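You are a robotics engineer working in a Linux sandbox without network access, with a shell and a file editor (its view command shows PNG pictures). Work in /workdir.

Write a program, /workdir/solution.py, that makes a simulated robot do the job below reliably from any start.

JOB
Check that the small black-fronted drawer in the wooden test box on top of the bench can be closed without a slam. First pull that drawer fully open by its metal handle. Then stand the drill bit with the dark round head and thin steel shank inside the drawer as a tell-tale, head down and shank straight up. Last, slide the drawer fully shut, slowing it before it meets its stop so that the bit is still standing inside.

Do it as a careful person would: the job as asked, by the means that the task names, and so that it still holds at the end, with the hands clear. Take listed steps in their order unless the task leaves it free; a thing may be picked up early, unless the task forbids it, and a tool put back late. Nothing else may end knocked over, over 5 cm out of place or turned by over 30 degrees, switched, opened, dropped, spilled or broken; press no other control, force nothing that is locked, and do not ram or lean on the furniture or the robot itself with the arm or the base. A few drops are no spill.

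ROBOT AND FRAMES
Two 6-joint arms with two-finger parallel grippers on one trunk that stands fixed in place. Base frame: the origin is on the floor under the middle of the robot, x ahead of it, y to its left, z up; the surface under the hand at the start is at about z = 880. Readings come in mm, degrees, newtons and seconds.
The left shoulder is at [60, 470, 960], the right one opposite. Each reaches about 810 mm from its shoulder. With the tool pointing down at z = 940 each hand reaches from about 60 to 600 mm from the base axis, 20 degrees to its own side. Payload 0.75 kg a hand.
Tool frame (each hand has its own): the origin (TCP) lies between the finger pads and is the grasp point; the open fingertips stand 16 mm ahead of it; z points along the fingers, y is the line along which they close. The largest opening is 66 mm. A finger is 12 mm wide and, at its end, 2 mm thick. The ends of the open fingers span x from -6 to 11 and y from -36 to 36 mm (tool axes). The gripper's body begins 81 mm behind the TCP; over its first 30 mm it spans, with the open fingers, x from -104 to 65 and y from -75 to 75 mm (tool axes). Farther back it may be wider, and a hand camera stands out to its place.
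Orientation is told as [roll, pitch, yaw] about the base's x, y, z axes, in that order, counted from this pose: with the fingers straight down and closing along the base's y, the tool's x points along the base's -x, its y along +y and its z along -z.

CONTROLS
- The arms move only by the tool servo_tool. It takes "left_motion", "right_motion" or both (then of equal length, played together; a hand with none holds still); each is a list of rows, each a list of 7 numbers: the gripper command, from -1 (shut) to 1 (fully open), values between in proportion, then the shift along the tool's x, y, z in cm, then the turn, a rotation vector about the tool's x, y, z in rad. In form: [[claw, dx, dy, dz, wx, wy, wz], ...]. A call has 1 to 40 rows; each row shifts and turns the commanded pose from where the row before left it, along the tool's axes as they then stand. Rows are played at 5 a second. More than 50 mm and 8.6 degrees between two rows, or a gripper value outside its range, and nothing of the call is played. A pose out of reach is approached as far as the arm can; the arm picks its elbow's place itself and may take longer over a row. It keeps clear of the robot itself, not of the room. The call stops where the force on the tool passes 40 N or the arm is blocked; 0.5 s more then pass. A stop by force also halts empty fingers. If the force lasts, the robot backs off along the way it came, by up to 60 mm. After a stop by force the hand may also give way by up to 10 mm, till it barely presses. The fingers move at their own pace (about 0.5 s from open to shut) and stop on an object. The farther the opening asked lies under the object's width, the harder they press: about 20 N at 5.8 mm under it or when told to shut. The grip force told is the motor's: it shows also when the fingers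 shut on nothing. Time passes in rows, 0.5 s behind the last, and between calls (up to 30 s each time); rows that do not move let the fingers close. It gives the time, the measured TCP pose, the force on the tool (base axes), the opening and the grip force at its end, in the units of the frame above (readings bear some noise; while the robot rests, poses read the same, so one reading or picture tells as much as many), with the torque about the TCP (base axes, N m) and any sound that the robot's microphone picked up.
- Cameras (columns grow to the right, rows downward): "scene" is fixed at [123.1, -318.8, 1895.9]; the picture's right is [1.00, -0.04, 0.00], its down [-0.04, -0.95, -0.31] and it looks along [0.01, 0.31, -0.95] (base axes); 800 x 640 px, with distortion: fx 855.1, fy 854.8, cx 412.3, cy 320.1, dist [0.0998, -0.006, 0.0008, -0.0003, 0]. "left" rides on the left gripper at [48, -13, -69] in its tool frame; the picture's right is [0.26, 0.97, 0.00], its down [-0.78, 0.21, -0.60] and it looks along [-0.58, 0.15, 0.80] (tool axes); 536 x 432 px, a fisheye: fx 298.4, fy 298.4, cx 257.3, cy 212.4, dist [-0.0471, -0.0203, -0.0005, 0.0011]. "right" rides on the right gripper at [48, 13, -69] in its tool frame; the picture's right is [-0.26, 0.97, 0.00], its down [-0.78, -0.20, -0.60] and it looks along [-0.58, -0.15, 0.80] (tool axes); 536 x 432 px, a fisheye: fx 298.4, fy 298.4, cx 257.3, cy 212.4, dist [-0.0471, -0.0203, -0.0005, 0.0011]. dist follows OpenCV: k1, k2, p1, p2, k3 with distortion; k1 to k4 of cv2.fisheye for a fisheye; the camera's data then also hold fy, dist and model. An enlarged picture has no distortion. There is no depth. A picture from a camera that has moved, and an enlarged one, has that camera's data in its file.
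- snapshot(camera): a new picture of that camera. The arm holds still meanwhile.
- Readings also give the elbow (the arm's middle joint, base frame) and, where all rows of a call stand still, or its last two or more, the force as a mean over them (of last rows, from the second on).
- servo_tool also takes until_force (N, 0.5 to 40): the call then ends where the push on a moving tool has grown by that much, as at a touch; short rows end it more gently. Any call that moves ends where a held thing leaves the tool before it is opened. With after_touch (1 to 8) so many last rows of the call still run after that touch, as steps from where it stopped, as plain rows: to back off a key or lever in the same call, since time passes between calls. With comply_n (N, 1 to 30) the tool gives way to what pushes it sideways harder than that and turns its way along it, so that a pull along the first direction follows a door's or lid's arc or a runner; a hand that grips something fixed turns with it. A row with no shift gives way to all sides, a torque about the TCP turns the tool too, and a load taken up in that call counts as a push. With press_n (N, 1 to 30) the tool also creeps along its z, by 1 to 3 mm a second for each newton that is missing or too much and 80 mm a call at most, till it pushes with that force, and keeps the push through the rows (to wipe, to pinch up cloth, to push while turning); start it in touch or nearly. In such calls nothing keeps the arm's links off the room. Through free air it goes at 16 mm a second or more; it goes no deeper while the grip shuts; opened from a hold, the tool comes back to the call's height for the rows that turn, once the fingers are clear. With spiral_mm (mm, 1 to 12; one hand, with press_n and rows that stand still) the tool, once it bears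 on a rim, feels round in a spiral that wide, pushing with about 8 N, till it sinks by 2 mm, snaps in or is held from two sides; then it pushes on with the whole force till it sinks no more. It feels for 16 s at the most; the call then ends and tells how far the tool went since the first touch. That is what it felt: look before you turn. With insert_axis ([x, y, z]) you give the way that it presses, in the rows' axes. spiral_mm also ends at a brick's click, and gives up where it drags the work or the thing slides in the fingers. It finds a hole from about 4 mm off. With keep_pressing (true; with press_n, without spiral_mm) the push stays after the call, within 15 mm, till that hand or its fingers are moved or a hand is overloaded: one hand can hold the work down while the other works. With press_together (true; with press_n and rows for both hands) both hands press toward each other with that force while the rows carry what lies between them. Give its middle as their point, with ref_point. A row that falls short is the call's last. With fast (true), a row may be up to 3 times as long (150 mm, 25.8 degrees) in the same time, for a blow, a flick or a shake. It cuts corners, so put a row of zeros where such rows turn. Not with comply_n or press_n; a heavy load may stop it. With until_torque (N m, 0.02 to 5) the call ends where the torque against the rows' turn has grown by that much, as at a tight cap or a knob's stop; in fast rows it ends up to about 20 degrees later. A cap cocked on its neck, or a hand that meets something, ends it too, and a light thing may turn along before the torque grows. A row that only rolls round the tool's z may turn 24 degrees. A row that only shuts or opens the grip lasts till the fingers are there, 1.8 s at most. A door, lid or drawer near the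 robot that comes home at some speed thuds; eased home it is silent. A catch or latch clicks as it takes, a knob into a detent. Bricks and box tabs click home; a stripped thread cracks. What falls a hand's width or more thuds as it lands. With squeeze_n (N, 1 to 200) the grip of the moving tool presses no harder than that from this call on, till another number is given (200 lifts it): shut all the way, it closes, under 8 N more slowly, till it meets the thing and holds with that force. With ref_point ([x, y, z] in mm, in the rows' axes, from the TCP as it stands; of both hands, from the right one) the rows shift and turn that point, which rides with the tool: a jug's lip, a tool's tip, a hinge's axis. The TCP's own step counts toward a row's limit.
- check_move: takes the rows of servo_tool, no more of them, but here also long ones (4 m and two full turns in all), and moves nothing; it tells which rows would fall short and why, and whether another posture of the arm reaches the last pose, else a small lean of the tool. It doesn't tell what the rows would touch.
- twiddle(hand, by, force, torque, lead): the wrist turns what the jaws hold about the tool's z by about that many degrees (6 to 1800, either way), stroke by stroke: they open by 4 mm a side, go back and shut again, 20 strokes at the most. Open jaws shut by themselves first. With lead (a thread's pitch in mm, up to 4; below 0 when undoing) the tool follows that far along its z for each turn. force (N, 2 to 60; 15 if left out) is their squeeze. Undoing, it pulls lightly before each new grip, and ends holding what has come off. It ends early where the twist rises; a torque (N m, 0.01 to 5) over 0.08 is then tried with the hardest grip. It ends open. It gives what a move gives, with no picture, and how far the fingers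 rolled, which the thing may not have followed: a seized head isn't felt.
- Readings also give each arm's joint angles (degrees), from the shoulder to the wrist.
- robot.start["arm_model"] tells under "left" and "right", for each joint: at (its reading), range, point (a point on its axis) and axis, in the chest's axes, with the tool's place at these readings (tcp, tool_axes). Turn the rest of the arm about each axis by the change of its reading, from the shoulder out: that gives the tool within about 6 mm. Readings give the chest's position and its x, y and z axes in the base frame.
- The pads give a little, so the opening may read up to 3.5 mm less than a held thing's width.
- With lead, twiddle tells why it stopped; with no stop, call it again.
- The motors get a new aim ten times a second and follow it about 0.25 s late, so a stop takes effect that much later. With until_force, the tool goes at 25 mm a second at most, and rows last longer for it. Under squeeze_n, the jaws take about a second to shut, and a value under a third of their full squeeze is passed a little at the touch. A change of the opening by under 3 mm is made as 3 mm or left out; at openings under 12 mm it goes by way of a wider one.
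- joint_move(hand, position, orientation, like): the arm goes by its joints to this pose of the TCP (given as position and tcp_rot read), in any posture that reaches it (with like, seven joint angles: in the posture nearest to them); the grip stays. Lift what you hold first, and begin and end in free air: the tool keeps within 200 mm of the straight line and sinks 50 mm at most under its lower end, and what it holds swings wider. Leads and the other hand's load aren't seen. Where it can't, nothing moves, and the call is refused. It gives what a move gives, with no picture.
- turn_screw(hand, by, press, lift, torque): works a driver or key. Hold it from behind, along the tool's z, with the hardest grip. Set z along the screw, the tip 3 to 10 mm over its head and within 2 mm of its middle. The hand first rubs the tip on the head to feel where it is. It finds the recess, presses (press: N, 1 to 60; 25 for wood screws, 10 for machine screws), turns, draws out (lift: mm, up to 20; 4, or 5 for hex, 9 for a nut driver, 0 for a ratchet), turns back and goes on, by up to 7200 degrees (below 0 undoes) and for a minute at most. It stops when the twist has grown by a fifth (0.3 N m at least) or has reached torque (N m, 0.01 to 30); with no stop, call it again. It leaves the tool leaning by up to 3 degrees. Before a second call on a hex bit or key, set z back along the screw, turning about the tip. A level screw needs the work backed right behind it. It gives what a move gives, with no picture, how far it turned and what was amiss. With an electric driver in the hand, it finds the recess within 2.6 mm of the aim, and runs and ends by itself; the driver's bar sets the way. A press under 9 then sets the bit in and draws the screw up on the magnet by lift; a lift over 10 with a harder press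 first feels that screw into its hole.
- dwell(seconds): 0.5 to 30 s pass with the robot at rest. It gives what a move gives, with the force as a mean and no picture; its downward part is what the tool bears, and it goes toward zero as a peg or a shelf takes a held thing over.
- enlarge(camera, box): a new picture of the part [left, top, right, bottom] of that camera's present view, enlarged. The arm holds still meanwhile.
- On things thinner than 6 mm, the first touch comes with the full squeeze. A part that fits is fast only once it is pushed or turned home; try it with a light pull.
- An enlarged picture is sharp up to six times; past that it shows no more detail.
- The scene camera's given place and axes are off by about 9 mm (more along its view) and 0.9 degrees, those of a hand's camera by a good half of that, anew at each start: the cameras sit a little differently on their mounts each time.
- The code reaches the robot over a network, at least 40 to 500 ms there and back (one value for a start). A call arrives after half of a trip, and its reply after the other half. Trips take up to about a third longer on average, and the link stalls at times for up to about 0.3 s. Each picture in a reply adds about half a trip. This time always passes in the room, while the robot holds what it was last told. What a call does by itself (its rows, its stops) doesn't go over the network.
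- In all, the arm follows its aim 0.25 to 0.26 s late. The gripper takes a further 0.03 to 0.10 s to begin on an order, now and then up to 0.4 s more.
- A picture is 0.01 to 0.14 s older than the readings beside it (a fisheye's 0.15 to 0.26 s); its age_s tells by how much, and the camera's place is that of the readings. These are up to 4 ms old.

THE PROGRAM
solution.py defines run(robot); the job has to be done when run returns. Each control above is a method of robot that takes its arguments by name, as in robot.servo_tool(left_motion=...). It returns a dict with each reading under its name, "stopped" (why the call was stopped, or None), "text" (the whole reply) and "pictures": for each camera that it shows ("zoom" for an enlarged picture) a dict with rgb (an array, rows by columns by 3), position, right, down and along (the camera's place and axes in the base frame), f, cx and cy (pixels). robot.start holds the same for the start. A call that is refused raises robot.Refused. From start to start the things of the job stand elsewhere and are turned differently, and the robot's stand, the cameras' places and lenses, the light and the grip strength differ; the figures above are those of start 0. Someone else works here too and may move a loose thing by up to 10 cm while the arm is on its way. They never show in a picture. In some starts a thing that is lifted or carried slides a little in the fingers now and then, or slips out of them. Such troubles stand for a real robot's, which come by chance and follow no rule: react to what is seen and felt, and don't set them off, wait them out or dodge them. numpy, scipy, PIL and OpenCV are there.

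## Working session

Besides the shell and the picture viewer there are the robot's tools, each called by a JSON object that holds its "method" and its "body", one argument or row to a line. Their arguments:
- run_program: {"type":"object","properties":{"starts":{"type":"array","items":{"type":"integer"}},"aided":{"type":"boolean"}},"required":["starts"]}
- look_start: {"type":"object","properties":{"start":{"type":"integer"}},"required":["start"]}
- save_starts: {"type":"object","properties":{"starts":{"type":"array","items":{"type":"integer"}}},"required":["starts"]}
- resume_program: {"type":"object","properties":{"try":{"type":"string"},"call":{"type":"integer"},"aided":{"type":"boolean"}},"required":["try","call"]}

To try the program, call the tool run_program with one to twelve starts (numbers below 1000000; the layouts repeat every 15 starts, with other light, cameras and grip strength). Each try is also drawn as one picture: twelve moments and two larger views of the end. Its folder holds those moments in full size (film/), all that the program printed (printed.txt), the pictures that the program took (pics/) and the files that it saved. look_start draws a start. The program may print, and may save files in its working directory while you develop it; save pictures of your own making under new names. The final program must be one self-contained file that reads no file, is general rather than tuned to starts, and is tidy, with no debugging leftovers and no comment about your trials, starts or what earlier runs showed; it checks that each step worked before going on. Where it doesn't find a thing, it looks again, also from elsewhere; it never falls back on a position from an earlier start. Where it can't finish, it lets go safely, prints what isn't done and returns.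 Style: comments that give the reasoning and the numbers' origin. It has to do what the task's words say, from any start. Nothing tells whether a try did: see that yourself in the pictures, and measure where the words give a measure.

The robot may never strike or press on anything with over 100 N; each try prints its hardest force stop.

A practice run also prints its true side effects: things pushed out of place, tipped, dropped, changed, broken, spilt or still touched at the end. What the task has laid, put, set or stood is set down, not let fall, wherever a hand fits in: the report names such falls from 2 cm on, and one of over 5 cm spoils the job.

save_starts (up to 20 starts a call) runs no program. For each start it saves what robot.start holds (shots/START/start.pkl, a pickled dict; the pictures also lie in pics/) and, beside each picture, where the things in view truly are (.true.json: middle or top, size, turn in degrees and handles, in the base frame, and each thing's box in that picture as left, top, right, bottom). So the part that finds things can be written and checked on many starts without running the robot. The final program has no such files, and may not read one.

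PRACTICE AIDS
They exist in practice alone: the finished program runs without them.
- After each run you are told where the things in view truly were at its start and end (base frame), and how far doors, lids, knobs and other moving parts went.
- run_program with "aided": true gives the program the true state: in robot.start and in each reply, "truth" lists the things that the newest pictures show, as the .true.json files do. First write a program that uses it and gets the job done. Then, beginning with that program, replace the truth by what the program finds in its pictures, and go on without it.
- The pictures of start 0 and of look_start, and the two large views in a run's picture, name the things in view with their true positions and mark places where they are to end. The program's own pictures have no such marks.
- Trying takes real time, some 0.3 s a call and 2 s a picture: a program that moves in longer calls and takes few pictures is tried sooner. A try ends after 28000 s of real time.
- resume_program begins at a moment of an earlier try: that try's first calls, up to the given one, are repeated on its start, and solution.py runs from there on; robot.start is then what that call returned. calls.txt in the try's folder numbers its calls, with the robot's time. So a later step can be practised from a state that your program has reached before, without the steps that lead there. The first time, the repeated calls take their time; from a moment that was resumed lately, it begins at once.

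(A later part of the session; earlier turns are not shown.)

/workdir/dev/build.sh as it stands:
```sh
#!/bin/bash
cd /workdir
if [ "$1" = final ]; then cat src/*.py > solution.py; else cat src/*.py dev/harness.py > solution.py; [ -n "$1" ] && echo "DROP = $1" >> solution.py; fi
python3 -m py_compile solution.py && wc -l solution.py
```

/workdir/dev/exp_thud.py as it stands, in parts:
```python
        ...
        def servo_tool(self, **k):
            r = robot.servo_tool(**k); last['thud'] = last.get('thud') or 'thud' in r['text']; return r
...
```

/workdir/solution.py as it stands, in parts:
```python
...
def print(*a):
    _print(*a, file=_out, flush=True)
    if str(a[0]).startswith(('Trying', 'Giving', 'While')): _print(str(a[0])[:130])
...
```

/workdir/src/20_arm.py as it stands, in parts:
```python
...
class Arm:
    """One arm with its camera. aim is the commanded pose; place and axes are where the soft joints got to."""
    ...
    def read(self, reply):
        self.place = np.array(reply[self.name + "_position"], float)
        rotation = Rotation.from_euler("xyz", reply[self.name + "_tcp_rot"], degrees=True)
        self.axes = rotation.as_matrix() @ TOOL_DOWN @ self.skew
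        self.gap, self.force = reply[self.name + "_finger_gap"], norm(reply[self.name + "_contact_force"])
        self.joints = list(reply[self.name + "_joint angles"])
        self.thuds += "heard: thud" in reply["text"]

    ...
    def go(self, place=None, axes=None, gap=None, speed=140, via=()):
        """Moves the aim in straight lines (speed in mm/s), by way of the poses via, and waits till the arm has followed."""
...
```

```bash
cd /workdir && dev/build.sh "(1, 0.5, 20, (40, 48))"; cat dev/sum.py
```

```text
1285 solution.py
import sys,re,glob
for d in sorted(sum((glob.glob('runs/%s*'%a) for a in sys.argv[1:]),[])):
    try: L=open(d+'/trace.txt').read().split('\n')
    except: continue
    o=[];mf=0
    for l in L:
        if l.startswith('plan'): o.append('| '+' '.join(l.split('] ')[1].split()))
        elif l.startswith('held'):
            m=re.search(r'\] (\S+) H(\d+) foot \[\s*(\S+)\s+(\S+)\s+(\S+?)\s*\] share (\S+) (.*)',l)
            o.append('%s/%s/%d%s'%(m[2],m[7].split()[-1],float(m[5]),'?' if float(m[6])<.75 else ''))
        elif l.startswith(('Try','Giv','Whi','Trace')): o.append('<'+l[:70]+'>')
        elif '!!' in l: o.append('<'+l.strip()[:110]+'>')
        m=re.search(r'F\[\s*(\S+)\s+(\S+)\s+(\S+?)\s*\]',l)
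        if m: mf=max(mf,sum(float(x)**2 for x in m.groups())**.5)
    print(d[5:],'maxF%.0f'%mf,' '.join(o))
```

{"method": "run_program", "body": {
  "starts": [15,139,147,148,145,26],
  "aided": true
}}

```text
start 15: the program ran to its end; ended at 441 s after 258 calls; force stops 0; side effects: cup bit is still touched; picture: runs/035_start15/film.png
truly, at the start (base frame, mm): test drawer middle [523.0, 110.0, 937.0], slid to 0.0 (shut 0.0, open 220.0); 26 mm cup bit middle [291.0, -266.0, 914.0], turned -130.0 degrees; runner tester switch middle [397.0, -90.0, 978.0], turned to -0.0 degrees (shut 0.0, open 90.0); runner tester zero button middle [403.0, -90.0, 920.0], slid to -0.0 (shut 0.0, open 5.0); branding press ram middle [469.0, -360.0, 1043.0], slid to -0.0 (shut 0.0, open 44.0); dowels drawer middle [444.0, 44.0, 716.0], slid to 0.0 (shut 0.0, open 336.0); blank plaque middle [289.0, -435.0, 889.0], turned -90.0 degrees
truly, at the end (base frame, mm): test drawer middle [303.0, 110.0, 937.0], slid to 220.0 (shut 0.0, open 220.0); 26 mm cup bit middle [276.0, -78.0, 915.0], turned 18.0 degrees; test drawer tray top [319.0, 110.0, 919.0], turned -90.0 degrees; runner tester zero button middle [403.0, -90.0, 920.0], slid to -0.0 (shut 0.0, open 5.0); runner tester switch middle [397.0, -90.0, 978.0], turned to -0.0 degrees (shut 0.0, open 90.0); dowels drawer middle [444.0, 44.0, 716.0], slid to 0.0 (shut 0.0, open 336.0); blank plaque middle [289.0, -435.0, 889.0], turned -90.0 degrees; branding press ram middle [469.0, -360.0, 1043.0], slid to -0.0 (shut 0.0, open 44.0); grooved carcass middle [370.0, 452.0, 927.0], turned 180.0 degrees; die heater switch middle [347.0, -515.0, 928.0], turned to -0.0 degrees (shut 0.0, open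 90.0)
truly, parts that move: test drawer slides from 0 (shut) to 220 (open) mm: 0 at the start, 0 to 220 on the way, 220 at the end; runner tester switch turns from 0 (shut) to 90 (open) degrees: -0 at the start, -0 to -0 on the way, -0 at the end; runner tester zero button slides from 0 (shut) to 5 (open) mm: -0 at the start, -0 to -0 on the way, -0 at the end; branding press ram slides from 0 (shut) to 44 (open) mm: -0 at the start, -0 to -0 on the way, -0 at the end; dowels drawer slides from 0 (shut) to 336 (open) mm: 0 at the start, 0 to 0 on the way, 0 at the end; die heater switch turns from 0 (shut) to 90 (open) degrees: -0 at the start, -0 to -0 on the way, -0 at the end; branding press lever turns from 0 (shut) to 80 (open) degrees: -0 at the start, -0 to -0 on the way, -0 at the end; screws drawer slides from 0 (shut) to 336 (open) mm: 0 at the start, 0 to 0 on the way, 0 at the end
Trying again: forced drop.
Trying again: the bit did not come to stand.
Trying again: the bit did not come to stand.
Trying again: the bit did not come to stand.
Trying again: the bit did not come to stand.
Trying again: the bit did not come to stand.
Trying again: the bit did not come to stand.
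Giving up: the bit did not come to stand. Not done: the bit does not stand in the drawer; the drawer is not shut on the bit.
While letting go: the bit did not come to stand.

start 139: the program ran to its end; ended at 543 s after 275 calls; force stops 1, the hardest at 40 N; side effects: none; picture: runs/035_start139/film.png
truly, at the start (base frame, mm): test drawer middle [623.0, 60.0, 937.0], slid to 0.0 (shut 0.0, open 220.0); 26 mm cup bit middle [391.0, -118.0, 914.0], turned 97.0 degrees; blank plaque middle [389.0, -219.0, 889.0], turned -90.0 degrees; runner tester switch middle [497.0, -140.0, 978.0], turned to -0.0 degrees (shut 0.0, open 90.0); runner tester zero button middle [503.0, -140.0, 920.0], slid to -0.0 (shut 0.0, open 5.0); grooved carcass middle [470.0, 402.0, 927.0], turned 180.0 degrees; branding press ram middle [569.0, -410.0, 1043.0], slid to -0.0 (shut 0.0, open 44.0)
truly, at the end (base frame, mm): test drawer middle [623.0, 60.0, 937.0], slid to -0.0 (shut 0.0, open 220.0); 26 mm cup bit middle [610.0, 79.0, 953.0], turned 118.0 degrees; blank plaque middle [387.0, -225.0, 889.0], turned -90.0 degrees; runner tester switch middle [497.0, -140.0, 978.0], turned to -0.0 degrees (shut 0.0, open 90.0); runner tester zero button middle [503.0, -140.0, 920.0], slid to -0.0 (shut 0.0, open 5.0); branding press ram middle [569.0, -410.0, 1043.0], slid to -0.0 (shut 0.0, open 44.0); dowels drawer middle [544.0, -6.0, 716.0], slid to 0.0 (shut 0.0, open 336.0); grooved carcass middle [470.0, 402.0, 927.0], turned 180.0 degrees; die heater switch middle [447.0, -565.0, 928.0], turned to -0.0 degrees (shut 0.0, open 90.0); branding press lever middle [573.0, -465.0, 1280.0], turned to -0.0 degrees (shut 0.0, open 80.0)
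truly, parts that move: test drawer slides from 0 (shut) to 220 (open) mm: 0 at the start, 0 to 220 on the way, -0 at the end; runner tester switch turns from 0 (shut) to 90 (open) degrees: -0 at the start, -0 to -0 on the way, -0 at the end; runner tester zero button slides from 0 (shut) to 5 (open) mm: -0 at the start, -0 to -0 on the way, -0 at the end; branding press ram slides from 0 (shut) to 44 (open) mm: -0 at the start, -0 to -0 on the way, -0 at the end; dowels drawer slides from 0 (shut) to 336 (open) mm: 0 at the start, 0 to 0 on the way, 0 at the end; die heater switch turns from 0 (shut) to 90 (open) degrees: -0 at the start, -0 to -0 on the way, -0 at the end; branding press lever turns from 0 (shut) to 80 (open) degrees: -0 at the start, -0 to -0 on the way, -0 at the end; screws drawer slides from 0 (shut) to 336 (open) mm: 0 at the start, 0 to 0 on the way, 0 at the end
Trying again: forced drop.
Trying again: the bit is not where it was seen.
Trying again: the bit is not where it was seen.
Trying again: stopped in row 5 (right hand): the force on the tool passed its limit at 40 N (the readings are from after the stop)

start 147: the program ran to its end; ended at 314 s after 176 calls; force stops 0; side effects: none; picture: runs/035_start147/film.png
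truly, at the start (base frame, mm): test drawer middle [523.0, 160.0, 937.0], slid to 0.0 (shut 0.0, open 220.0); 26 mm cup bit middle [308.0, -256.0, 914.0], turned 130.0 degrees; runner tester switch middle [397.0, -40.0, 978.0], turned to -0.0 degrees (shut 0.0, open 90.0); runner tester zero button middle [403.0, -40.0, 920.0], slid to -0.0 (shut 0.0, open 5.0); branding press ram middle [469.0, -310.0, 1043.0], slid to -0.0 (shut 0.0, open 44.0); grooved carcass middle [370.0, 502.0, 927.0], turned 180.0 degrees; blank plaque middle [289.0, -407.0, 889.0], turned -90.0 degrees; dowels drawer middle [444.0, 94.0, 716.0], slid to 0.0 (shut 0.0, open 336.0); die heater switch middle [347.0, -465.0, 928.0], turned to -0.0 degrees (shut 0.0, open 90.0)
truly, at the end (base frame, mm): test drawer middle [523.0, 160.0, 937.0], slid to -0.0 (shut 0.0, open 220.0); 26 mm cup bit middle [477.0, 131.0, 953.0], turned -136.0 degrees; runner tester switch middle [397.0, -40.0, 978.0], turned to -0.0 degrees (shut 0.0, open 90.0); runner tester zero button middle [403.0, -40.0, 920.0], slid to -0.0 (shut 0.0, open 5.0); branding press ram middle [469.0, -310.0, 1043.0], slid to -0.0 (shut 0.0, open 44.0); dowels drawer middle [444.0, 94.0, 716.0], slid to 0.0 (shut 0.0, open 336.0); blank plaque middle [289.0, -407.0, 889.0], turned -90.0 degrees; grooved carcass middle [370.0, 502.0, 927.0], turned 180.0 degrees; die heater switch middle [347.0, -465.0, 928.0], turned to -0.0 degrees (shut 0.0, open 90.0); branding press lever middle [473.0, -365.0, 1280.0], turned to -0.0 degrees (shut 0.0, open 80.0)
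truly, parts that move: test drawer slides from 0 (shut) to 220 (open) mm: 0 at the start, 0 to 220 on the way, -0 at the end; runner tester switch turns from 0 (shut) to 90 (open) degrees: -0 at the start, -0 to -0 on the way, -0 at the end; runner tester zero button slides from 0 (shut) to 5 (open) mm: -0 at the start, -0 to -0 on the way, -0 at the end; branding press ram slides from 0 (shut) to 44 (open) mm: -0 at the start, -0 to -0 on the way, -0 at the end; dowels drawer slides from 0 (shut) to 336 (open) mm: 0 at the start, 0 to 0 on the way, 0 at the end; die heater switch turns from 0 (shut) to 90 (open) degrees: -0 at the start, -0 to -0 on the way, -0 at the end; branding press lever turns from 0 (shut) to 80 (open) degrees: -0 at the start, -0 to -0 on the way, -0 at the end; screws drawer slides from 0 (shut) to 336 (open) mm: 0 at the start, 0 to 0 on the way, 0 at the end
Trying again: forced drop.

start 148: the program ran to its end; ended at 4005 s after 2079 calls; force stops 3, the hardest at 40 N; side effects: cup bit tipped; picture: runs/035_start148/film.png
truly, at the start (base frame, mm): test drawer middle [623.0, 60.0, 937.0], slid to 0.0 (shut 0.0, open 220.0); 26 mm cup bit middle [365.0, -89.0, 914.0], turned -100.0 degrees; test drawer tray top [639.0, 60.0, 919.0], turned -90.0 degrees; runner tester switch middle [497.0, -140.0, 978.0], turned to -0.0 degrees (shut 0.0, open 90.0); runner tester zero button middle [503.0, -140.0, 920.0], slid to -0.0 (shut 0.0, open 5.0); blank plaque middle [389.0, -281.0, 889.0], turned -90.0 degrees; grooved carcass middle [470.0, 402.0, 927.0], turned 180.0 degrees; branding press ram middle [569.0, -410.0, 1043.0], slid to -0.0 (shut 0.0, open 44.0)
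truly, at the end (base frame, mm): test drawer middle [403.0, 60.0, 937.0], slid to 220.0 (shut 0.0, open 220.0); 26 mm cup bit middle [398.0, -157.0, 890.0], turned -57.0 degrees; test drawer tray top [419.0, 60.0, 919.0], turned -90.0 degrees; runner tester switch middle [497.0, -140.0, 978.0], turned to -0.0 degrees (shut 0.0, open 90.0); blank plaque middle [389.0, -281.0, 889.0], turned -90.0 degrees; runner tester zero button middle [503.0, -140.0, 920.0], slid to -0.0 (shut 0.0, open 5.0); branding press ram middle [569.0, -410.0, 1043.0], slid to -0.0 (shut 0.0, open 44.0); die heater switch middle [447.0, -565.0, 928.0], turned to -0.0 degrees (shut 0.0, open 90.0); dowels drawer middle [544.0, -6.0, 716.0], slid to 0.0 (shut 0.0, open 336.0); grooved carcass middle [470.0, 402.0, 927.0], turned 180.0 degrees
truly, parts that move: test drawer slides from 0 (shut) to 220 (open) mm: 0 at the start, 0 to 220 on the way, 220 at the end; runner tester switch turns from 0 (shut) to 90 (open) degrees: -0 at the start, -0 to -0 on the way, -0 at the end; runner tester zero button slides from 0 (shut) to 5 (open) mm: -0 at the start, -0 to -0 on the way, -0 at the end; branding press ram slides from 0 (shut) to 44 (open) mm: -0 at the start, -0 to -0 on the way, -0 at the end; die heater switch turns from 0 (shut) to 90 (open) degrees: -0 at the start, -0 to -0 on the way, -0 at the end; dowels drawer slides from 0 (shut) to 336 (open) mm: 0 at the start, 0 to 0 on the way, 0 at the end; branding press lever turns from 0 (shut) to 80 (open) degrees: -0 at the start, -0 to -0 on the way, -0 at the end; screws drawer slides from 0 (shut) to 336 (open) mm: 0 at the start, 0 to 0 on the way, 0 at the end
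Trying again: forced drop.
Trying again: the bit is not where it was seen.
Trying again: the bit is not where it was seen.
Trying again: the bit is not where it was seen.
Trying again: the bit is not where it was seen.
Trying again: the bit is not where it was seen.
Trying again: the bit is not where it was seen.
Trying again: the bit is not where it was seen.
Trying again: the bit is not where it was seen.
Trying again: stopped in row 4 (right hand): the force on the tool passed its limit at 40 N (the readings are from after the stop)
Trying again: the bit is not where it was seen.
Trying again: the bit is not in the fingers.
Trying again: the bit is not where it was seen.
Trying again: the bit is not where it was seen.
Trying again: the bit is not where it was seen.
Trying again: the bit is not where it was seen.
Trying again: no good grip of the bit was had.
Trying again: no good grip of the bit was had.
Trying again: stopped in row 5 (right hand): the force on the tool passed its limit at 40 N (the readings are from after the stop)
Trying again: the bit is not where it was seen.
Trying again: the bit is not where it was seen.
Trying again: there is no room for the hand at the bit.
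Trying again: the bit is not in the fingers.
Trying again: there is no room for the hand at the bit.
Trying again: the bit is not in the fingers.
Trying again: stopped in row 5 (right hand): the force on the tool passed its limit at 40 N (the readings are from after the stop)
Trying again: no good grip of the bit was had.
Trying again: the bit is not in the fingers.
Trying again: the bit is not in the fingers.
Trying again: the bit is not in the fingers.
Trying again: the bit is not in the fingers.
Giving up: the bit is not where it was seen. Not done: the bit does not stand in the drawer; the drawer is not shut on the bit.

start 145: the program ran to its end; ended at 474 s after 267 calls; force stops 0; side effects: none; picture: runs/035_start145/film.png
truly, at the start (base frame, mm): test drawer middle [523.0, 110.0, 937.0], slid to 0.0 (shut 0.0, open 220.0); 26 mm cup bit middle [361.0, -149.0, 914.0], turned 75.0 degrees; runner tester switch middle [397.0, -90.0, 978.0], turned to -0.0 degrees (shut 0.0, open 90.0); runner tester zero button middle [403.0, -90.0, 920.0], slid to -0.0 (shut 0.0, open 5.0); branding press ram middle [469.0, -360.0, 1043.0], slid to -0.0 (shut 0.0, open 44.0); grooved carcass middle [370.0, 452.0, 927.0], turned 180.0 degrees; blank plaque middle [289.0, -406.0, 889.0], turned -90.0 degrees; dowels drawer middle [444.0, 44.0, 716.0], slid to 0.0 (shut 0.0, open 336.0); die heater switch middle [347.0, -515.0, 928.0], turned to -0.0 degrees (shut 0.0, open 90.0)
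truly, at the end (base frame, mm): test drawer middle [523.0, 110.0, 937.0], slid to -0.0 (shut 0.0, open 220.0); 26 mm cup bit middle [538.0, 118.0, 953.0], turned -106.0 degrees; runner tester switch middle [397.0, -90.0, 978.0], turned to -0.0 degrees (shut 0.0, open 90.0); runner tester zero button middle [403.0, -90.0, 920.0], slid to -0.0 (shut 0.0, open 5.0); blank plaque middle [289.0, -406.0, 889.0], turned -90.0 degrees; branding press ram middle [469.0, -360.0, 1043.0], slid to -0.0 (shut 0.0, open 44.0); dowels drawer middle [444.0, 44.0, 716.0], slid to 0.0 (shut 0.0, open 336.0); grooved carcass middle [370.0, 452.0, 927.0], turned 180.0 degrees; die heater switch middle [347.0, -515.0, 928.0], turned to -0.0 degrees (shut 0.0, open 90.0); branding press lever middle [473.0, -415.0, 1280.0], turned to -0.0 degrees (shut 0.0, open 80.0)
truly, parts that move: test drawer slides from 0 (shut) to 220 (open) mm: 0 at the start, 0 to 220 on the way, -0 at the end; runner tester switch turns from 0 (shut) to 90 (open) degrees: -0 at the start, -0 to -0 on the way, -0 at the end; runner tester zero button slides from 0 (shut) to 5 (open) mm: -0 at the start, -0 to -0 on the way, -0 at the end; branding press ram slides from 0 (shut) to 44 (open) mm: -0 at the start, -0 to -0 on the way, -0 at the end; dowels drawer slides from 0 (shut) to 336 (open) mm: 0 at the start, 0 to 0 on the way, 0 at the end; die heater switch turns from 0 (shut) to 90 (open) degrees: -0 at the start, -0 to -0 on the way, -0 at the end; branding press lever turns from 0 (shut) to 80 (open) degrees: -0 at the start, -0 to -0 on the way, -0 at the end; screws drawer slides from 0 (shut) to 336 (open) mm: 0 at the start, 0 to 0 on the way, 0 at the end
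Trying again: forced drop.
Trying again: the bit is not where it was seen.
Trying again: the bit slid in the fingers.

start 26: the program ran to its end; ended at 753 s after 329 calls; force stops 0; side effects: cup bit tipped; picture: runs/035_start26/film.png
truly, at the start (base frame, mm): test drawer middle [523.0, 110.0, 937.0], slid to 0.0 (shut 0.0, open 220.0); 26 mm cup bit middle [279.0, -286.0, 914.0], turned -178.0 degrees; runner tester switch middle [397.0, -90.0, 978.0], turned to -0.0 degrees (shut 0.0, open 90.0); runner tester zero button middle [403.0, -90.0, 920.0], slid to -0.0 (shut 0.0, open 5.0); grooved carcass middle [370.0, 452.0, 927.0], turned 180.0 degrees; branding press ram middle [469.0, -360.0, 1043.0], slid to -0.0 (shut 0.0, open 44.0); dowels drawer middle [444.0, 44.0, 716.0], slid to 0.0 (shut 0.0, open 336.0)
truly, at the end (base frame, mm): test drawer middle [303.0, 110.0, 937.0], slid to 220.0 (shut 0.0, open 220.0); 26 mm cup bit middle [290.0, -119.0, 890.0], turned 110.0 degrees; test drawer tray top [319.0, 110.0, 919.0], turned -90.0 degrees; runner tester switch middle [397.0, -90.0, 978.0], turned to -0.0 degrees (shut 0.0, open 90.0); runner tester zero button middle [403.0, -90.0, 920.0], slid to -0.0 (shut 0.0, open 5.0); branding press ram middle [469.0, -360.0, 1043.0], slid to -0.0 (shut 0.0, open 44.0); die heater switch middle [347.0, -515.0, 928.0], turned to -0.0 degrees (shut 0.0, open 90.0); blank plaque middle [289.0, -511.0, 889.0], turned -90.0 degrees; grooved carcass middle [370.0, 452.0, 927.0], turned 180.0 degrees; dowels drawer middle [444.0, 44.0, 716.0], slid to 0.0 (shut 0.0, open 336.0)
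truly, parts that move: test drawer slides from 0 (shut) to 220 (open) mm: 0 at the start, 0 to 220 on the way, 220 at the end; runner tester switch turns from 0 (shut) to 90 (open) degrees: -0 at the start, -0 to -0 on the way, -0 at the end; runner tester zero button slides from 0 (shut) to 5 (open) mm: -0 at the start, -0 to -0 on the way, -0 at the end; branding press ram slides from 0 (shut) to 44 (open) mm: -0 at the start, -0 to -0 on the way, -0 at the end; dowels drawer slides from 0 (shut) to 336 (open) mm: 0 at the start, 0 to 0 on the way, 0 at the end; die heater switch turns from 0 (shut) to 90 (open) degrees: -0 at the start, -0 to -0 on the way, -0 at the end; branding press lever turns from 0 (shut) to 80 (open) degrees: -0 at the start, -0 to -0 on the way, -0 at the end; screws drawer slides from 0 (shut) to 336 (open) mm: 0 at the start, 0 to 0 on the way, 0 at the end
Trying again: forced drop.
Trying again: the bit is not where it was seen.
Trying again: the bit is not where it was seen.
Trying again: there is no room for the hand at the bit.
Trying again: the bit is not where it was seen.
Trying again: the bit is not where it was seen.
Trying again: the bit is not where it was seen.
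Giving up: the bit is not where it was seen. Not done: the bit does not stand in the drawer; the drawer is not shut on the bit.
```

```bash
cd /workdir && grep -n "forced drop" runs/035_start15/trace.txt; awk '/forced drop/{f=1} f' runs/035_start15/trace.txt | cut -c1-170 | head -90
```

```text
67:Trying again: forced drop.
Trying again: forced drop.
 54 R withdraw<raise_right_hand t109 p[ 300.6 -165.8  976. ] lag[4.  1.4 6.2] r1.0 F[  2   0 -10] g0.0 f26
 55 R withdraw<raise_right_hand t111 p[ 293.9 -194.   992.5] lag[-0.3 -1.3  2.1] r0.6 F[10 10 -4] g0.0 f26
 56 R raise_right_hand<after_trouble_with_bit t113 p[ 291.6 -197.  1050.2] lag[2.  1.7 6.6] r1.0 F[ 3  1 -8] g0.0 f26
 57 R take_bit<put_bit_in      t114 p[ 291.9 -196.9 1051.1] lag[1.7 1.6 5.7] r0.9 F[ 3  2 -8] g0.0 f26
 58 R watch_bench<find_bit     t118 p[ 222.5 -180.  1084.4] lag[ 2.8  3.1 -2.6] r0.7 F[ -4 -12  -8] g65.9 f0
 59   bit err[ 25.  -16.7 -23.2] ax[-17.3 -54.   -8.4] head 1.00 shank 0.75 ([279.0, -205.0, 890.0], 98)
 59   bit err[127.8 -82.    0.3] ax[ 54.9 -10.8 -12.6] head 0.55 shank 0.83 ([279.0, -205.0, 890.0], 98)
plan r5.2 [ -60.9 -292.3  -69.9] h72 t0 H46 room23.8 s0
 60 R inspect<pick_bit         t126 p[ 296.9 -242.4  987.7] lag[ 0.  -1.3 -5.6] r1.4 F[-1  0  5] g65.9 f0
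 61   bit err[-1.6 -0.  -3.1] ax[-19.3 -53.3  -8.2] head 0.91 shank 0.46 ([279.0, -205.0, 890.0], 98)
plan r7.8 [ -86.3 -276.   -50. ] h70 t5 H46 room57.4 s0
 62 R lower_to<pick_bit        t130 p[ 271.8 -224.4  942.1] lag[-1.7 -1.  -2.6] r0.5 F[5 5 4] g31.8 f0
 63   bit err[ 1.1 -4.  -2. ] ax[-20.9 -52.7  -8.2] head 0.94 shank 0.61 ([279.0, -205.0, 890.0], 98)
 63   bit err[ 1.1 -4.  -1.9] ax[-20.9 -52.7  -8.2] head 0.94 shank 0.63 ([279.0, -205.0, 890.0], 98)
 64 R lower_to<pick_bit        t132 p[ 274.8 -219.9  915.7] lag[-0.  -2.8 -7.4] r1.2 F[0 1 6] g31.8 f0
 65   bit err[ 2.7 -4.8 -2.1] ax[-20.6 -52.8  -8.1] head 0.95 shank 0.66 ([279.0, -205.0, 890.0], 98)
 65   bit err[ 2.4 -5.1 -1.4] ax[-20.7 -52.8  -8.1] head 0.89 shank 0.72 ([279.0, -205.0, 890.0], 98)
 66 R bring<pick_bit           t135 p[ 277.4 -217.9  903.4] lag[-0.2 -2.3 -7.4] r1.3 F[0 1 6] g31.8 f0
 67 R feel<pick_bit            t136 p[ 277.8 -218.   900.6] lag[-0.6 -2.2 -7.1] r1.3 F[0 3 6] g31.8 f0
 68 R feel<pick_bit            t138 p[ 278.  -217.7  898.1] lag[-0.8 -2.5 -7.1] r1.2 F[1 2 7] g31.8 f0
 69 R feel<pick_bit            t139 p[ 278.4 -217.4  896.7] lag[-1.2 -2.8 -8.2] r1.2 F[ 0  0 12] g31.8 f0
 70 R feel<pick_bit            t141 p[ 278.6 -217.4  896.6] lag[ -1.4  -2.8 -10.6] r1.3 F[ 2  2 21] g32.2 f0
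 71 R feel<pick_bit            t142 p[ 278.6 -217.5  896.6] lag[ -1.4  -2.7 -13.1] r1.5 F[ 1  0 25] g32.2 f1
 72 R feel<pick_bit            t144 p[ 278.7 -217.5  896.6] lag[ -1.5  -2.7 -15.6] r1.7 F[-1 -1 33] g32.2 f1
 73 R feel<pick_bit            t145 p[ 278.4 -217.5  896.7] lag[-1.2 -2.7 -7.5] r1.7 F[-4 -4  7] g31.8 f0
 74 R pick_bit<take_bit        t147 p[ 277.5 -217.6  896.2] lag[-0.3 -2.6 -7. ] r1.4 F[-5 -4  4] g8.9 f33
held [-34.8  -1.5   8.9] -91.6 H46 foot [ -81.1 -282.4  -49.5] share 0.05 [278.0, -205.0, 890.0] 98
 76 R pick_bit<take_bit        t150 p[ 274.1 -221.2  921.3] lag[3.1 1.  7.9] r1.2 F[  1   1 -11] g8.9 f32
held [-34.8  -1.5   8.9] -91.6 H46 foot [ -84.6 -286.4  -26.4] share 0.10 [275.0, -209.0, 914.0] 96
 78 R right_fallen_bit<take_bit t153 p[ 274.4 -221.4  963.3] lag[2.8 1.2 8.5] r1.1 F[  0   2 -10] g8.9 f33
 79 R right_fallen_bit<take_bit t155 p[ 304.1 -119.4  974.6] lag[ 1.2  2.5 -2.8] r0.7 F[ -9 -15  -5] g8.9 f34
held [-34.8  -1.5   8.9] -91.6 H46 foot [ -54.5 -184.5   28.2] share 0.03 [304.0, -106.0, 968.0] 98
 81 R right_fallen_bit<take_bit t159 p[ 303.9 -118.4  975.9] lag[ 1.4  1.5 -4.1] r0.4 F[ -8 -11  -3] g8.9 f33
 82 R lower_to<right_fallen_bit t162 p[ 305.9 -115.   907. ] lag[-0.6 -1.9 -8.2] r1.1 F[2 2 5] g8.9 f33
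 83 R feel<right_fallen_bit    t163 p[ 305.6 -115.3  904. ] lag[-0.3 -1.6 -7.7] r1.0 F[1 2 6] g8.9 f33
 84 R feel<right_fallen_bit    t164 p[ 305.7 -115.2  902.1] lag[-0.4 -1.7 -8.3] r1.0 F[1 2 6] g8.9 f33
 85 R feel<right_fallen_bit    t166 p[ 305.6 -115.2  899.2] lag[-0.3 -1.7 -7.9] r1.0 F[1 1 5] g8.9 f33
 86 R feel<right_fallen_bit    t167 p[ 305.8 -115.   898.9] lag[ -0.5  -1.9 -10.1] r1.3 F[2 4 9] g8.9 f33
 87 R feel<right_fallen_bit    t169 p[ 306.1 -114.6  898.5] lag[ -0.8  -2.3 -12.2] r1.5 F[1 0 9] g8.9 f32
 88 R feel<right_fallen_bit    t170 p[ 306.5 -114.2  896.4] lag[ -1.2  -2.7 -12.6] r1.7 F[ 1  1 10] g8.9 f33
 89 R feel<right_fallen_bit    t172 p[ 306.6 -114.2  896.1] lag[ -1.3  -2.7 -14.8] r1.7 F[ 2  1 16] g8.9 f33
 90 R feel<right_fallen_bit    t173 p[ 306.5 -114.3  896.1] lag[-1.2 -2.6 -8.3] r1.7 F[0 0 6] g8.9 f32
 91 R right_fallen_bit<take_bit t175 p[ 307.6 -112.7  897.3] lag[-2.3 -4.2 -9.5] r2.2 F[3 3 5] g31.1 f0
 92 R withdraw<right_fallen_bit t176 p[ 302.9 -119.3  898.9] lag[2.4 2.4 6.4] r0.8 F[-3 -3 -6] g31.8 f0
 93 R withdraw<right_fallen_bit t178 p[ 306.1 -119.6  938.9] lag[ 2.6  0.7 11.2] r1.5 F[ 0  0 -9] g31.8 f0
 94 R withdraw<raise_right_hand t179 p[ 306.2 -119.4  939.6] lag[ 2.5  0.5 10.5] r1.4 F[ 1  1 -8] g31.8 f0
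 95 R withdraw<raise_right_hand t181 p[ 309.2 -120.8  973.9] lag[ 2.2  0.5 11.1] r1.4 F[ 0  2 -8] g31.8 f0
 96 R raise_right_hand<take_bit t183 p[ 311.  -119.5 1046.3] lag[ 0.4 -0.8 10.5] r1.4 F[ 0 -1 -8] g31.8 f0
 97 R watch_bench<find_bit     t190 p[ 225.5 -175.  1078.4] lag[-0.2 -1.9  3.4] r0.6 F[5 9 1] g65.9 f0
 98   bit err[-1.9  7.4  1.2] ax[ 0.   0.  57.3] head 0.94 shank 0.57 ([299.0, -103.0, 890.0], 98)
 98   bit err[ 22.8  -4.4 -30.5] ax[ 51.  -24.1 -10.3] head 1.00 shank 0.82 ([299.0, -103.0, 890.0], 98)
 98   bit err[ 108.1 -175.     2.2] ax[56.3  5.8 -8.8] head 0.62 shank 0.59 ([299.0, -103.0, 890.0], 98)
plan r1.8 [ -84.2 -195.9  -76.1] h-25 t25 H46 room21.2 s10
 99 R inspect<pick_bit         t198 p[ 268.3 -105.   961.4] lag[ 1.9  2.6 -4.4] r0.4 F[ -5 -12  -1] g65.9 f0
100   bit err[-10.5  -1.9  23.6] ax[ 0.   0.  57.3] head 0.77 shank 0.37 ([299.0, -103.0, 890.0], 98)
100   bit err[ 11.4 -14.4  -5.5] ax[ 49.3 -28.3  -7.5] head 0.93 shank 0.74 ([299.0, -103.0, 890.0], 98)
plan r6.6 [ -94.6 -203.4  -52.7] h-29 t0 H46 room16.1 s20
101 R lower_to<pick_bit        t204 p[ 305.  -136.2  929.1] lag[ 0.5 -2.9  5.2] r1.0 F[10 12 -1] g31.8 f0
102   bit err[  6.1  -5.9 -13. ] ax[ 49.3 -28.   -7.9] head 0.76 shank 0.73 ([299.0, -103.0, 890.0], 98)
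102   bit err[ 5.3 -6.4 -9.6] ax[ 49.2 -28.3  -7.8] head 0.88 shank 0.81 ([299.0, -103.0, 890.0], 98)
103 R lower_to<pick_bit        t207 p[ 310.2 -122.   908.6] lag[-1.6 -1.3 -9.5] r1.1 F[2 2 7] g31.8 f0
104   bit err[ 3.4 -6.  -4.6] ax[ 49.  -28.6  -7.9] head 0.73 shank 0.72 ([299.0, -103.0, 890.0], 98)
104   bit err[ 3.4 -6.  -4.6] ax[ 49.  -28.6  -7.9] head 0.73 shank 0.72 ([299.0, -103.0, 890.0], 98)
105 R bring<pick_bit           t209 p[ 311.1 -120.6  899.9] lag[-0.1  0.7 -9.4] r0.7 F[ -5 -10   9] g32.2 f2
106 R bring<pick_bit           t210 p[ 311.5 -119.6  899.9] lag[ 1.2  2.5 -8.9] r0.7 F[-12 -18   7] g32.6 f3
107 R feel<pick_bit            t212 p[ 311.7 -119.4  899.9] lag[  1.    2.3 -11.4] r0.7 F[-11 -16  12] g32.6 f3
108 R feel<pick_bit            t213 p[ 311.8 -119.2  899.9] lag[  0.9   2.1 -13.9] r0.8 F[-10 -16  16] g32.9 f4
109 R feel<pick_bit            t214 p[ 312.2 -118.6  900.1] lag[  0.5   1.5 -16.6] r1.0 F[-10 -16  22] g33.3 f5
110 R feel<pick_bit            t216 p[ 312.2 -118.6  899.8] lag[ 0.5  1.5 -9.8] r0.9 F[-10 -17   6] g32.2 f2
111 R pick_bit<take_bit        t218 p[ 311.9 -117.9  897.6] lag[ 0.8  0.8 -7.6] r0.7 F[ -7 -10   4] g8.9 f33
held [40.4 -0.4 10.3] 97.1 H46 foot [-102.9 -193.5  -52.4] share 0.87 [299.0, -101.0, 890.0] 98
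113 R pick_bit<take_bit        t221 p[ 310.1 -119.1  918.5] lag[ 2.6  2.  11.5] r1.5 F[  1   0 -12] g8.9 f32
held [40.6 -0.2  9.7] 97.9 H46 foot [-104.8 -195.3  -30.8] share 1.00 [297.0, -103.0, 911.0] 98
115 R right_fallen_bit<take_bit t224 p[ 311.6 -118.5  975.6] lag[ 1.1  1.4 -3.8] r1.0 F[ -9 -13  -5] g8.9 f33
116 R right_fallen_bit<take_bit t225 p[ 306.  -116.5  973.5] lag[-0.7 -0.4 -1.7] r0.5 F[5 7 4] g8.9 f33
held [40.3 -0.2 10.1] 97.4 H46 foot [-110.  -195.6   22.9] share 1.00 [292.0, -103.0, 962.0] 98
118 R right_fallen_bit<take_bit t228 p[ 304.9 -115.7  964.2] lag[ 0.4 -1.2  7.6] r1.0 F[ 9 14 -1] g8.9 f33
place r6.6 [ -94.6 -203.4  -52.7] h20 t91 H46 room16.1 s20 [ -85 -190  -68]
119 R carry<_carry2            t232 p[281.8 -89.7 968. ] lag[-1.1 -0.9 -7.2] r1.1 F[2 3 5] g8.9 f33
held [40.3 -0.2 10.1] 97.4 H46 foot [ -82.2 -187.9  -21.7] share 0.55 [277.0, -74.0, 951.0] 9
121 R carry<_carry2            t234 p[281.4 -89.5 939.9] lag[-0.7 -1.1 -7.1] r0.9 F[ 0 -1  6] g8.9 f33
held [40.4 -0.4 11. ] 96.0 H46 foot [ -81.3 -187.5  -49.8] share 0.94 [277.0, -75.0, 922.0] 9
123 R feel<set_down            t236 p[281.3 -89.7 936.9] lag[-0.6 -0.9 -6.6] r0.8 F[ 1 -3  6] g8.9 f32
124 R feel<set_down            t238 p[281.3 -89.8 934.6] lag[-0.6 -0.8 -6.8] r0.8 F[ 0 -1  6] g8.9 f33
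125 R feel<set_down            t239 p[281.2 -89.8 934.3] lag[-0.5 -0.8 -9. ] r0.9 F[ 0 -4  8] g8.9 f33
126 R feel<set_down            t240 p[281.2 -89.8 934.2] lag[ -0.5  -0.8 -11.4] r1.2 F[-1 -4  8] g8.9 f33
127 R feel<set_down            t242 p[281.1 -89.4 934.1] lag[ -0.4  -1.2 -13.8] r1.5 F[-2 -6 12] g8.9 f33
128 R feel<set_down            t243 p[281.3 -88.9 933.6] lag[-0.6 -1.7 -6.2] r1.3 F[-1  0  0] g8.9 f33
held [41.2 -0.4 10.3] 97.0 H47 foot [ -81.6 -187.2  -56.4] share 0.66 [276.0, -74.0, 916.0] 8
```

```bash
cd /workdir && awk '/forced drop/{f=1} f' runs/035_start26/trace.txt | grep -v "feel<\|withdraw<" | cut -c1-150 | head -75
```

```text
Trying again: forced drop.
 58 R raise_right_hand<after_trouble_with_bit t104 p[ 302.5 -163.9 1066.2] lag[ 0.7  2.  -5.1] r1.0 F[-11 -13  -8] g0.0 f26
 59 R take_bit<put_bit_in      t106 p[ 302.6 -163.8 1066.4] lag[ 0.6  1.9 -5.3] r1.1 F[ -9 -12  -7] g0.0 f26
 60 R watch_bench<find_bit     t109 p[ 223.9 -164.5 1083.9] lag[-2.3 -1.4  2.2] r0.4 F[ 5 13  4] g65.9 f0
 61   bit err[ 20.8 -21.7  15.6] ax[ 0.   0.  57.3] head 0.94 shank 0.20 ([324.0, -122.0, 890.0], 98)
 61   bit err[26.2 -0.1 -1.6] ax[33.3 46.  -7.8] head 1.00 shank 0.67 ([324.0, -122.0, 890.0], 98)
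 62 R watch_bench<find_bit     t116 p[ 221.3 -365.9 1087.8] lag[ 0.3 -0.  -1.7] r1.0 F[5 8 6] g65.9 f0
 63   bit err[  7.6 -19.1  24.8] ax[ 0.   0.  57.3] head 1.00 shank 0.55 ([324.0, -122.0, 890.0], 98)
 63   bit err[25.   4.7 -8.4] ax[33.2 46.  -7.9] head 1.00 shank 0.83 ([324.0, -122.0, 890.0], 98)
 64 R watch_bench<find_bit     t125 p[ 240.6 -123.7 1091.5] lag[ 1.   7.8 -5.4] r0.8 F[ -5 -12  -8] g65.9 f0
 65   bit err[ 13.  -21.5   9. ] ax[ 0.   0.  57.3] head 0.87 shank 0.43 ([324.0, -122.0, 890.0], 98)
 65   bit err[196.4  53.3  30.2] ax[ 0.   0.  57.3] head 0.70 shank 0.61 ([324.0, -122.0, 890.0], 98)
 65   bit err[18.7  0.5 -6.6] ax[32.2 46.7 -8. ] head 1.00 shank 0.71 ([324.0, -122.0, 890.0], 98)
 65   bit err[229.2  74.1 -10.5] ax[43.1 36.8 -8.1] head 0.71 shank 0.92 ([324.0, -122.0, 890.0], 98)
 66 R watch_bench<find_bit     t133 p[ 273.3 -264.7 1085.4] lag[-1.7 -1.2  0.7] r0.8 F[ 7 11  5] g65.9 f0
 67   bit err[  79.1 -184.1  -15.8] ax[  4.8 -56.5  -8. ] head 0.68 shank 0.63 ([324.0, -122.0, 890.0], 98)
 67   bit err[ 25.7   0.9 -11.5] ax[32.5 46.6 -7.6] head 0.70 shank 0.54 ([324.0, -122.0, 890.0], 98)
plan r12.8 [ -40.  -255.2  -68. ] h60 t30 H36 room30.7 s0
 68 R inspect<pick_bit         t149 p[ 297.2 -202.6 1022.9] lag[  0.1   2.  -11.2] r1.7 F[-1  0  7] g65.9 f0
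 69   bit err[-12.7 -18.2  19.5] ax[ 0.   0.  57.3] head 0.94 shank 0.45 ([324.0, -122.0, 890.0], 98)
 69   bit err[  1.4   3.6 -10.6] ax[30.8 47.6 -8.3] head 1.00 shank 0.59 ([324.0, -122.0, 890.0], 98)
plan r14.5 [ -60.2 -254.3  -68. ] h55 t30 H36 room48.7 s0
 70 R lower_to<pick_bit        t160 p[ 293.2 -170.1  965.3] lag[ -2.1   1.1 -10. ] r1.7 F[ 2 -2  6] g31.8 f0
 71   bit err[-11.2 -16.9  24.7] ax[ 0.   0.  57.3] head 0.81 shank 0.26 ([324.0, -122.0, 890.0], 98)
 71   bit err[-11.4 -17.2  25.1] ax[ 0.   0.  57.3] head 0.81 shank 0.39 ([324.0, -122.0, 890.0], 98)
 72 R lower_to<pick_bit        t162 p[ 303.  -156.2  939.7] lag[ 0.9  4.6 -5.4] r0.8 F[ -7 -10   0] g31.8 f0
Trying again: the bit is not where it was seen.
 76 R raise_right_hand<after_trouble_with_bit t168 p[ 295.1 -169.  1054.2] lag[-1.2  3.   6.9] r0.7 F[ 1  2 -9] g31.8 f0
 77 R take_bit<put_bit_in      t169 p[ 295.2 -169.  1054.7] lag[-1.3  3.   6.4] r0.7 F[ 2  2 -7] g31.8 f0
 78 R watch_bench<find_bit     t171 p[ 221.2 -171.1 1091.4] lag[ 0.4  5.2 -5.3] r1.2 F[ -2 -13  -8] g65.9 f0
 79   bit err[ 23.3 -20.8  12.7] ax[ 0.   0.  57.3] head 0.94 shank 0.30 ([324.0, -122.0, 890.0], 98)
 79   bit err[27.5  0.6 -2.4] ax[33.3 46.  -7.8] head 1.00 shank 0.81 ([324.0, -122.0, 890.0], 98)
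 80 R watch_bench<find_bit     t178 p[ 222.7 -367.3 1088.5] lag[-1.1  1.4 -2.4] r0.9 F[6 9 7] g65.9 f0
 81   bit err[  7.  -19.9  24.2] ax[ 0.   0.  57.3] head 1.00 shank 0.55 ([324.0, -122.0, 890.0], 98)
 81   bit err[24.6  4.4 -9.5] ax[33.1 46.1 -7.9] head 1.00 shank 0.86 ([324.0, -122.0, 890.0], 98)
 82 R watch_bench<find_bit     t185 p[ 238.9 -123.7 1090.4] lag[ 2.7  7.8 -4.3] r1.0 F[ -4 -13  -6] g65.9 f0
 83   bit err[ 14.2 -21.3   6.8] ax[ 0.   0.  57.3] head 0.99 shank 0.31 ([324.0, -122.0, 890.0], 98)
 83   bit err[18.7  0.9 -7.1] ax[32.  46.8 -8. ] head 1.00 shank 0.81 ([324.0, -122.0, 890.0], 98)
 84 R watch_bench<find_bit     t192 p[ 273.2 -264.9 1085.8] lag[-1.6 -1.   0.3] r0.9 F[ 7 12  4] g65.9 f0
 85   bit err[  76.4 -184.5  -11.8] ax[  4.5 -56.5  -8.7] head 0.61 shank 0.66 ([324.0, -122.0, 890.0], 98)
 85   bit err[ 25.1   0.5 -10.5] ax[32.8 46.4 -7.6] head 0.75 shank 0.61 ([324.0, -122.0, 890.0], 98)
plan r12.3 [ -33.4 -257.4  -68. ] h65 t30 H36 room26.0 s0
 86 R inspect<pick_bit         t203 p[ 310.7 -207.7 1004. ] lag[ -1.6   2.1 -10.3] r1.7 F[-2 -1  4] g65.9 f0
 87   bit err[-16.2 -17.5  18.8] ax[ 0.   0.  57.3] head 0.91 shank 0.40 ([324.0, -122.0, 890.0], 98)
 87   bit err[-16.1 -17.3  18.5] ax[ 0.   0.  57.3] head 0.91 shank 0.40 ([324.0, -122.0, 890.0], 98)
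 87   bit err[ -2.3   3.7 -10.7] ax[30.7 47.6 -8.5] head 1.00 shank 0.73 ([324.0, -122.0, 890.0], 98)
 87   bit err[ -2.3   3.7 -10.7] ax[30.7 47.6 -8.5] head 1.00 shank 0.73 ([324.0, -122.0, 890.0], 98)
plan r4.2 [ -68.3 -261.1  -61.7] h57 t40 H46 room35.0 s0
 88 R inspect<pick_bit         t206 p[ 285.5 -181.4  963.4] lag[-3.3  1.9 -3.7] r0.4 F[8 6 1] g65.9 f0
 89   bit err[-15.2 -15.4  25.7] ax[ 0.   0.  57.3] head 0.84 shank 0.27 ([324.0, -122.0, 890.0], 98)
 89   bit err[-1.5  7.5 -5.2] ax[29.4 48.4 -8.5] head 1.00 shank 0.55 ([324.0, -122.0, 890.0], 98)
 89   bit err[-1.5  7.5 -5.2] ax[29.4 48.4 -8.5] head 1.00 shank 0.55 ([324.0, -122.0, 890.0], 98)
 89   bit err[-1.5  7.5 -5.2] ax[29.5 48.4 -8.5] head 1.00 shank 0.55 ([324.0, -122.0, 890.0], 98)
plan r3.8 [ -66.8 -257.8  -56.1] h58 t40 H46 room30.3 s0
 90 R lower_to<pick_bit        t209 p[ 305.3 -145.3  927.2] lag[ 0.5  3.3 -6.7] r0.6 F[-8 -8  2] g31.8 f0
 91   bit err[-2.8  7.9 -3.4] ax[28.5 48.9 -8.7] head 0.79 shank 0.58 ([324.0, -122.0, 890.0], 98)
 91   bit err[-2.8  8.  -3.4] ax[28.5 49.  -8.7] head 0.79 shank 0.58 ([324.0, -122.0, 890.0], 98)
 92 R lower_to<pick_bit        t211 p[ 317.3 -125.2  906. ] lag[-0.4  4.5 -6.4] r0.4 F[-6 -9  3] g31.8 f0
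 93   bit err[-1.9  8.  -2.5] ax[28.4 49.  -8.7] head 0.72 shank 0.68 ([324.0, -122.0, 890.0], 98)
 93   bit err[-2.   7.9 -2.5] ax[28.6 48.9 -8.6] head 0.78 shank 0.66 ([324.0, -122.0, 890.0], 98)
 94 R bring<pick_bit           t213 p[ 325.4 -107.7  902.2] lag[-1.3  3.4 -7.2] r0.6 F[ -6 -11   3] g31.8 f0
103 R pick_bit<take_bit        t225 p[ 324.3 -101.3  895.1] lag[ -0.2  -3.  -10. ] r1.7 F[0 2 3] g8.9 f33
held [ 34.3  -0.3 -24.9] 140.6 H46 foot [ -70.5 -255.7  -53.3] share 0.73 [319.0, -119.0, 890.0] 98
105 R pick_bit<take_bit        t228 p[ 322.  -108.9  914.8] lag[ 2.1  4.6 10.3] r1.3 F[  1   1 -12] g8.9 f33
held [ 34.3  -0.3 -24.8] 140.5 H46 foot [ -72.9 -263.1  -30.9] share 0.86 [315.0, -125.0, 910.0] 101
107 R right_fallen_bit<take_bit t230 p[ 323.4 -107.9  966.3] lag[0.7 3.6 9.8] r1.2 F[  2   0 -11] g8.9 f33
108 R right_fallen_bit<take_bit t231 p[ 304.2 -107.5  971.9] lag[-2.6  1.6  4.2] r0.6 F[10 13 -2] g8.9 f33
held [ 34.3  -0.1 -24.9] 140.6 H46 foot [ -90.7 -261.7   25.7] share 0.98 [295.0, -122.0, 967.0] 100
110 R right_fallen_bit<take_bit t232 p[ 304.  -107.7  971.8] lag[-2.4  1.8  4.3] r0.6 F[10 12 -3] g8.9 f33
111 R lower_to<right_fallen_bit t234 p[ 303.6 -106.4  914. ] lag[ -2.    0.5 -10.9] r1.3 F[2 0 7] g8.9 f32
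123 R right_fallen_bit<take_bit t249 p[ 309.  -106.7  895.6] lag[ -7.4   0.8 -10.9] r1.8 F[2 2 6] g31.1 f0
128 R raise_right_hand<take_bit t257 p[ 273.7 -153.7 1052.9] lag[1.2 3.9 8.2] r0.7 F[ 2  2 -9] g31.8 f0
129 R watch_bench<find_bit     t260 p[ 220.4 -171.3 1089.8] lag[ 1.2  5.4 -3.7] r1.4 F[ -2 -13  -7] g65.9 f0
130   bit err[ 20.2 -19.8  11.4] ax[ 0.   0.  57.3] head 0.93 shank 0.37 ([297.0, -119.0, 890.0], 98)
130   bit err[24.9  1.1 -1.7] ax[33.3 45.9 -7.8] head 1.00 shank 0.80 ([297.0, -119.0, 890.0], 98)
```

```bash
cd /workdir && cat > dev/exp_pivot.py <<'EOF'

def run(robot):
    a = Arm.__new__(Arm); a.robot, a.name, a.skew, a.thuds = robot, 'right', np.eye(3), 0
    def hold(n=1, **k):
        r = robot.servo_tool(right_motion=[[-1, 0, 0, 0, 0, 0, 0]] * n, **k); a.read(r); return r
    def now(tag):
        r = robot.snapshot(camera='scene'); t = [t for t in r['truth'] if 'bit' in t['name']]
        print(tag, np.round(a.place), 'gap', a.gap, 'f', r['right_grip_force'], t and (t[0]['centre'], t[0]['tilt']))
    hold(); a.aim, a.aim_axes, a.asked_gap = a.place - 7 * Z, a.axes, 0
    now('start')
    a.go(a.aim + 30 * Z, speed=20); now('up')
    for sq in SQ:
        hold(5, squeeze_n=sq); now('sq %s' % sq)
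    for i in range(4):
        a.go(a.aim + 15 * Z, speed=15); now('up')
    hold(10); now('wait')
EOF
cat src/10_vision.py src/20_arm.py dev/exp_pivot.py > solution.py; echo "SQ=[8,6,4,3,2.5,2,1.5]" >> solution.py; grep -n "^7[3-6] " runs/035_start15/calls.txt
```

```text
73:73 145.2 s servo_tool
74:74 146.6 s servo_tool
75:75 146.9 s snapshot
76:76 150.4 s servo_tool
```

{"method": "resume_program", "body": {
  "try": "035_start15",
  "call": 74,
  "aided": true
}}

```text
start 15: the program crashed; ended at 148 s after 2 calls; force stops 0; side effects: cup bit tipped; cup bit is still touched; cup bit was dropped, not set down; 26 mm cup bit was let fall 7 cm into its place; picture: runs/036_start15/film.png
truly, at the start (base frame, mm): test drawer middle [523.0, 110.0, 937.0], slid to 0.0 (shut 0.0, open 220.0); 26 mm cup bit middle [291.0, -266.0, 914.0], turned -130.0 degrees; runner tester switch middle [397.0, -90.0, 978.0], turned to -0.0 degrees (shut 0.0, open 90.0); runner tester zero button middle [403.0, -90.0, 920.0], slid to -0.0 (shut 0.0, open 5.0); branding press ram middle [469.0, -360.0, 1043.0], slid to -0.0 (shut 0.0, open 44.0); dowels drawer middle [444.0, 44.0, 716.0], slid to 0.0 (shut 0.0, open 336.0); blank plaque middle [289.0, -435.0, 889.0], turned -90.0 degrees
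truly, at the end (base frame, mm): test drawer middle [303.0, 110.0, 937.0], slid to 220.0 (shut 0.0, open 220.0); 26 mm cup bit middle [278.0, -205.0, 890.0], turned 5.0 degrees; test drawer tray top [319.0, 110.0, 919.0], turned -90.0 degrees; runner tester switch middle [397.0, -90.0, 978.0], turned to -0.0 degrees (shut 0.0, open 90.0); blank plaque middle [289.0, -435.0, 889.0], turned -90.0 degrees; dowels drawer middle [444.0, 44.0, 716.0], slid to 0.0 (shut 0.0, open 336.0); latches drawer middle [444.0, -550.0, 716.0], slid to 0.0 (shut 0.0, open 336.0)
truly, parts that move: test drawer slides from 0 (shut) to 220 (open) mm: 0 at the start, 0 to 220 on the way, 220 at the end; runner tester switch turns from 0 (shut) to 90 (open) degrees: -0 at the start, -0 to -0 on the way, -0 at the end; runner tester zero button slides from 0 (shut) to 5 (open) mm: -0 at the start, -0 to -0 on the way, -0 at the end; branding press ram slides from 0 (shut) to 44 (open) mm: -0 at the start, -0 to -0 on the way, -0 at the end; dowels drawer slides from 0 (shut) to 336 (open) mm: 0 at the start, 0 to 0 on the way, 0 at the end; die heater switch turns from 0 (shut) to 90 (open) degrees: -0 at the start, -0 to -0 on the way, -0 at the end; screws drawer slides from 0 (shut) to 336 (open) mm: 0 at the start, 0 to 0 on the way, 0 at the end; latches drawer slides from 0 (shut) to 336 (open) mm: 0 at the start, 0 to 0 on the way, 0 at the end
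Traceback (most recent call last):
  File "solution.py", line 609, in run
    now('start')
    ~~~^^^^^^^^^
  File "solution.py", line 607, in now
    print(tag, np.round(a.place), 'gap', a.gap, 'f', r['right_grip_force'], t and (t[0]['centre'], t[0]['tilt']))
                                                     ~^^^^^^^^^^^^^^^^^^^^
KeyError: 'right_grip_force'
```

```bash
cd /workdir && sed -i "s/, 'f', r\['right_grip_force'\]//" dev/exp_pivot.py && cat src/10_vision.py src/20_arm.py dev/exp_pivot.py > solution.py; echo "SQ=[8,6,4,3,2.5,2,1.5]" >> solution.py
```

```text
(no output)
```

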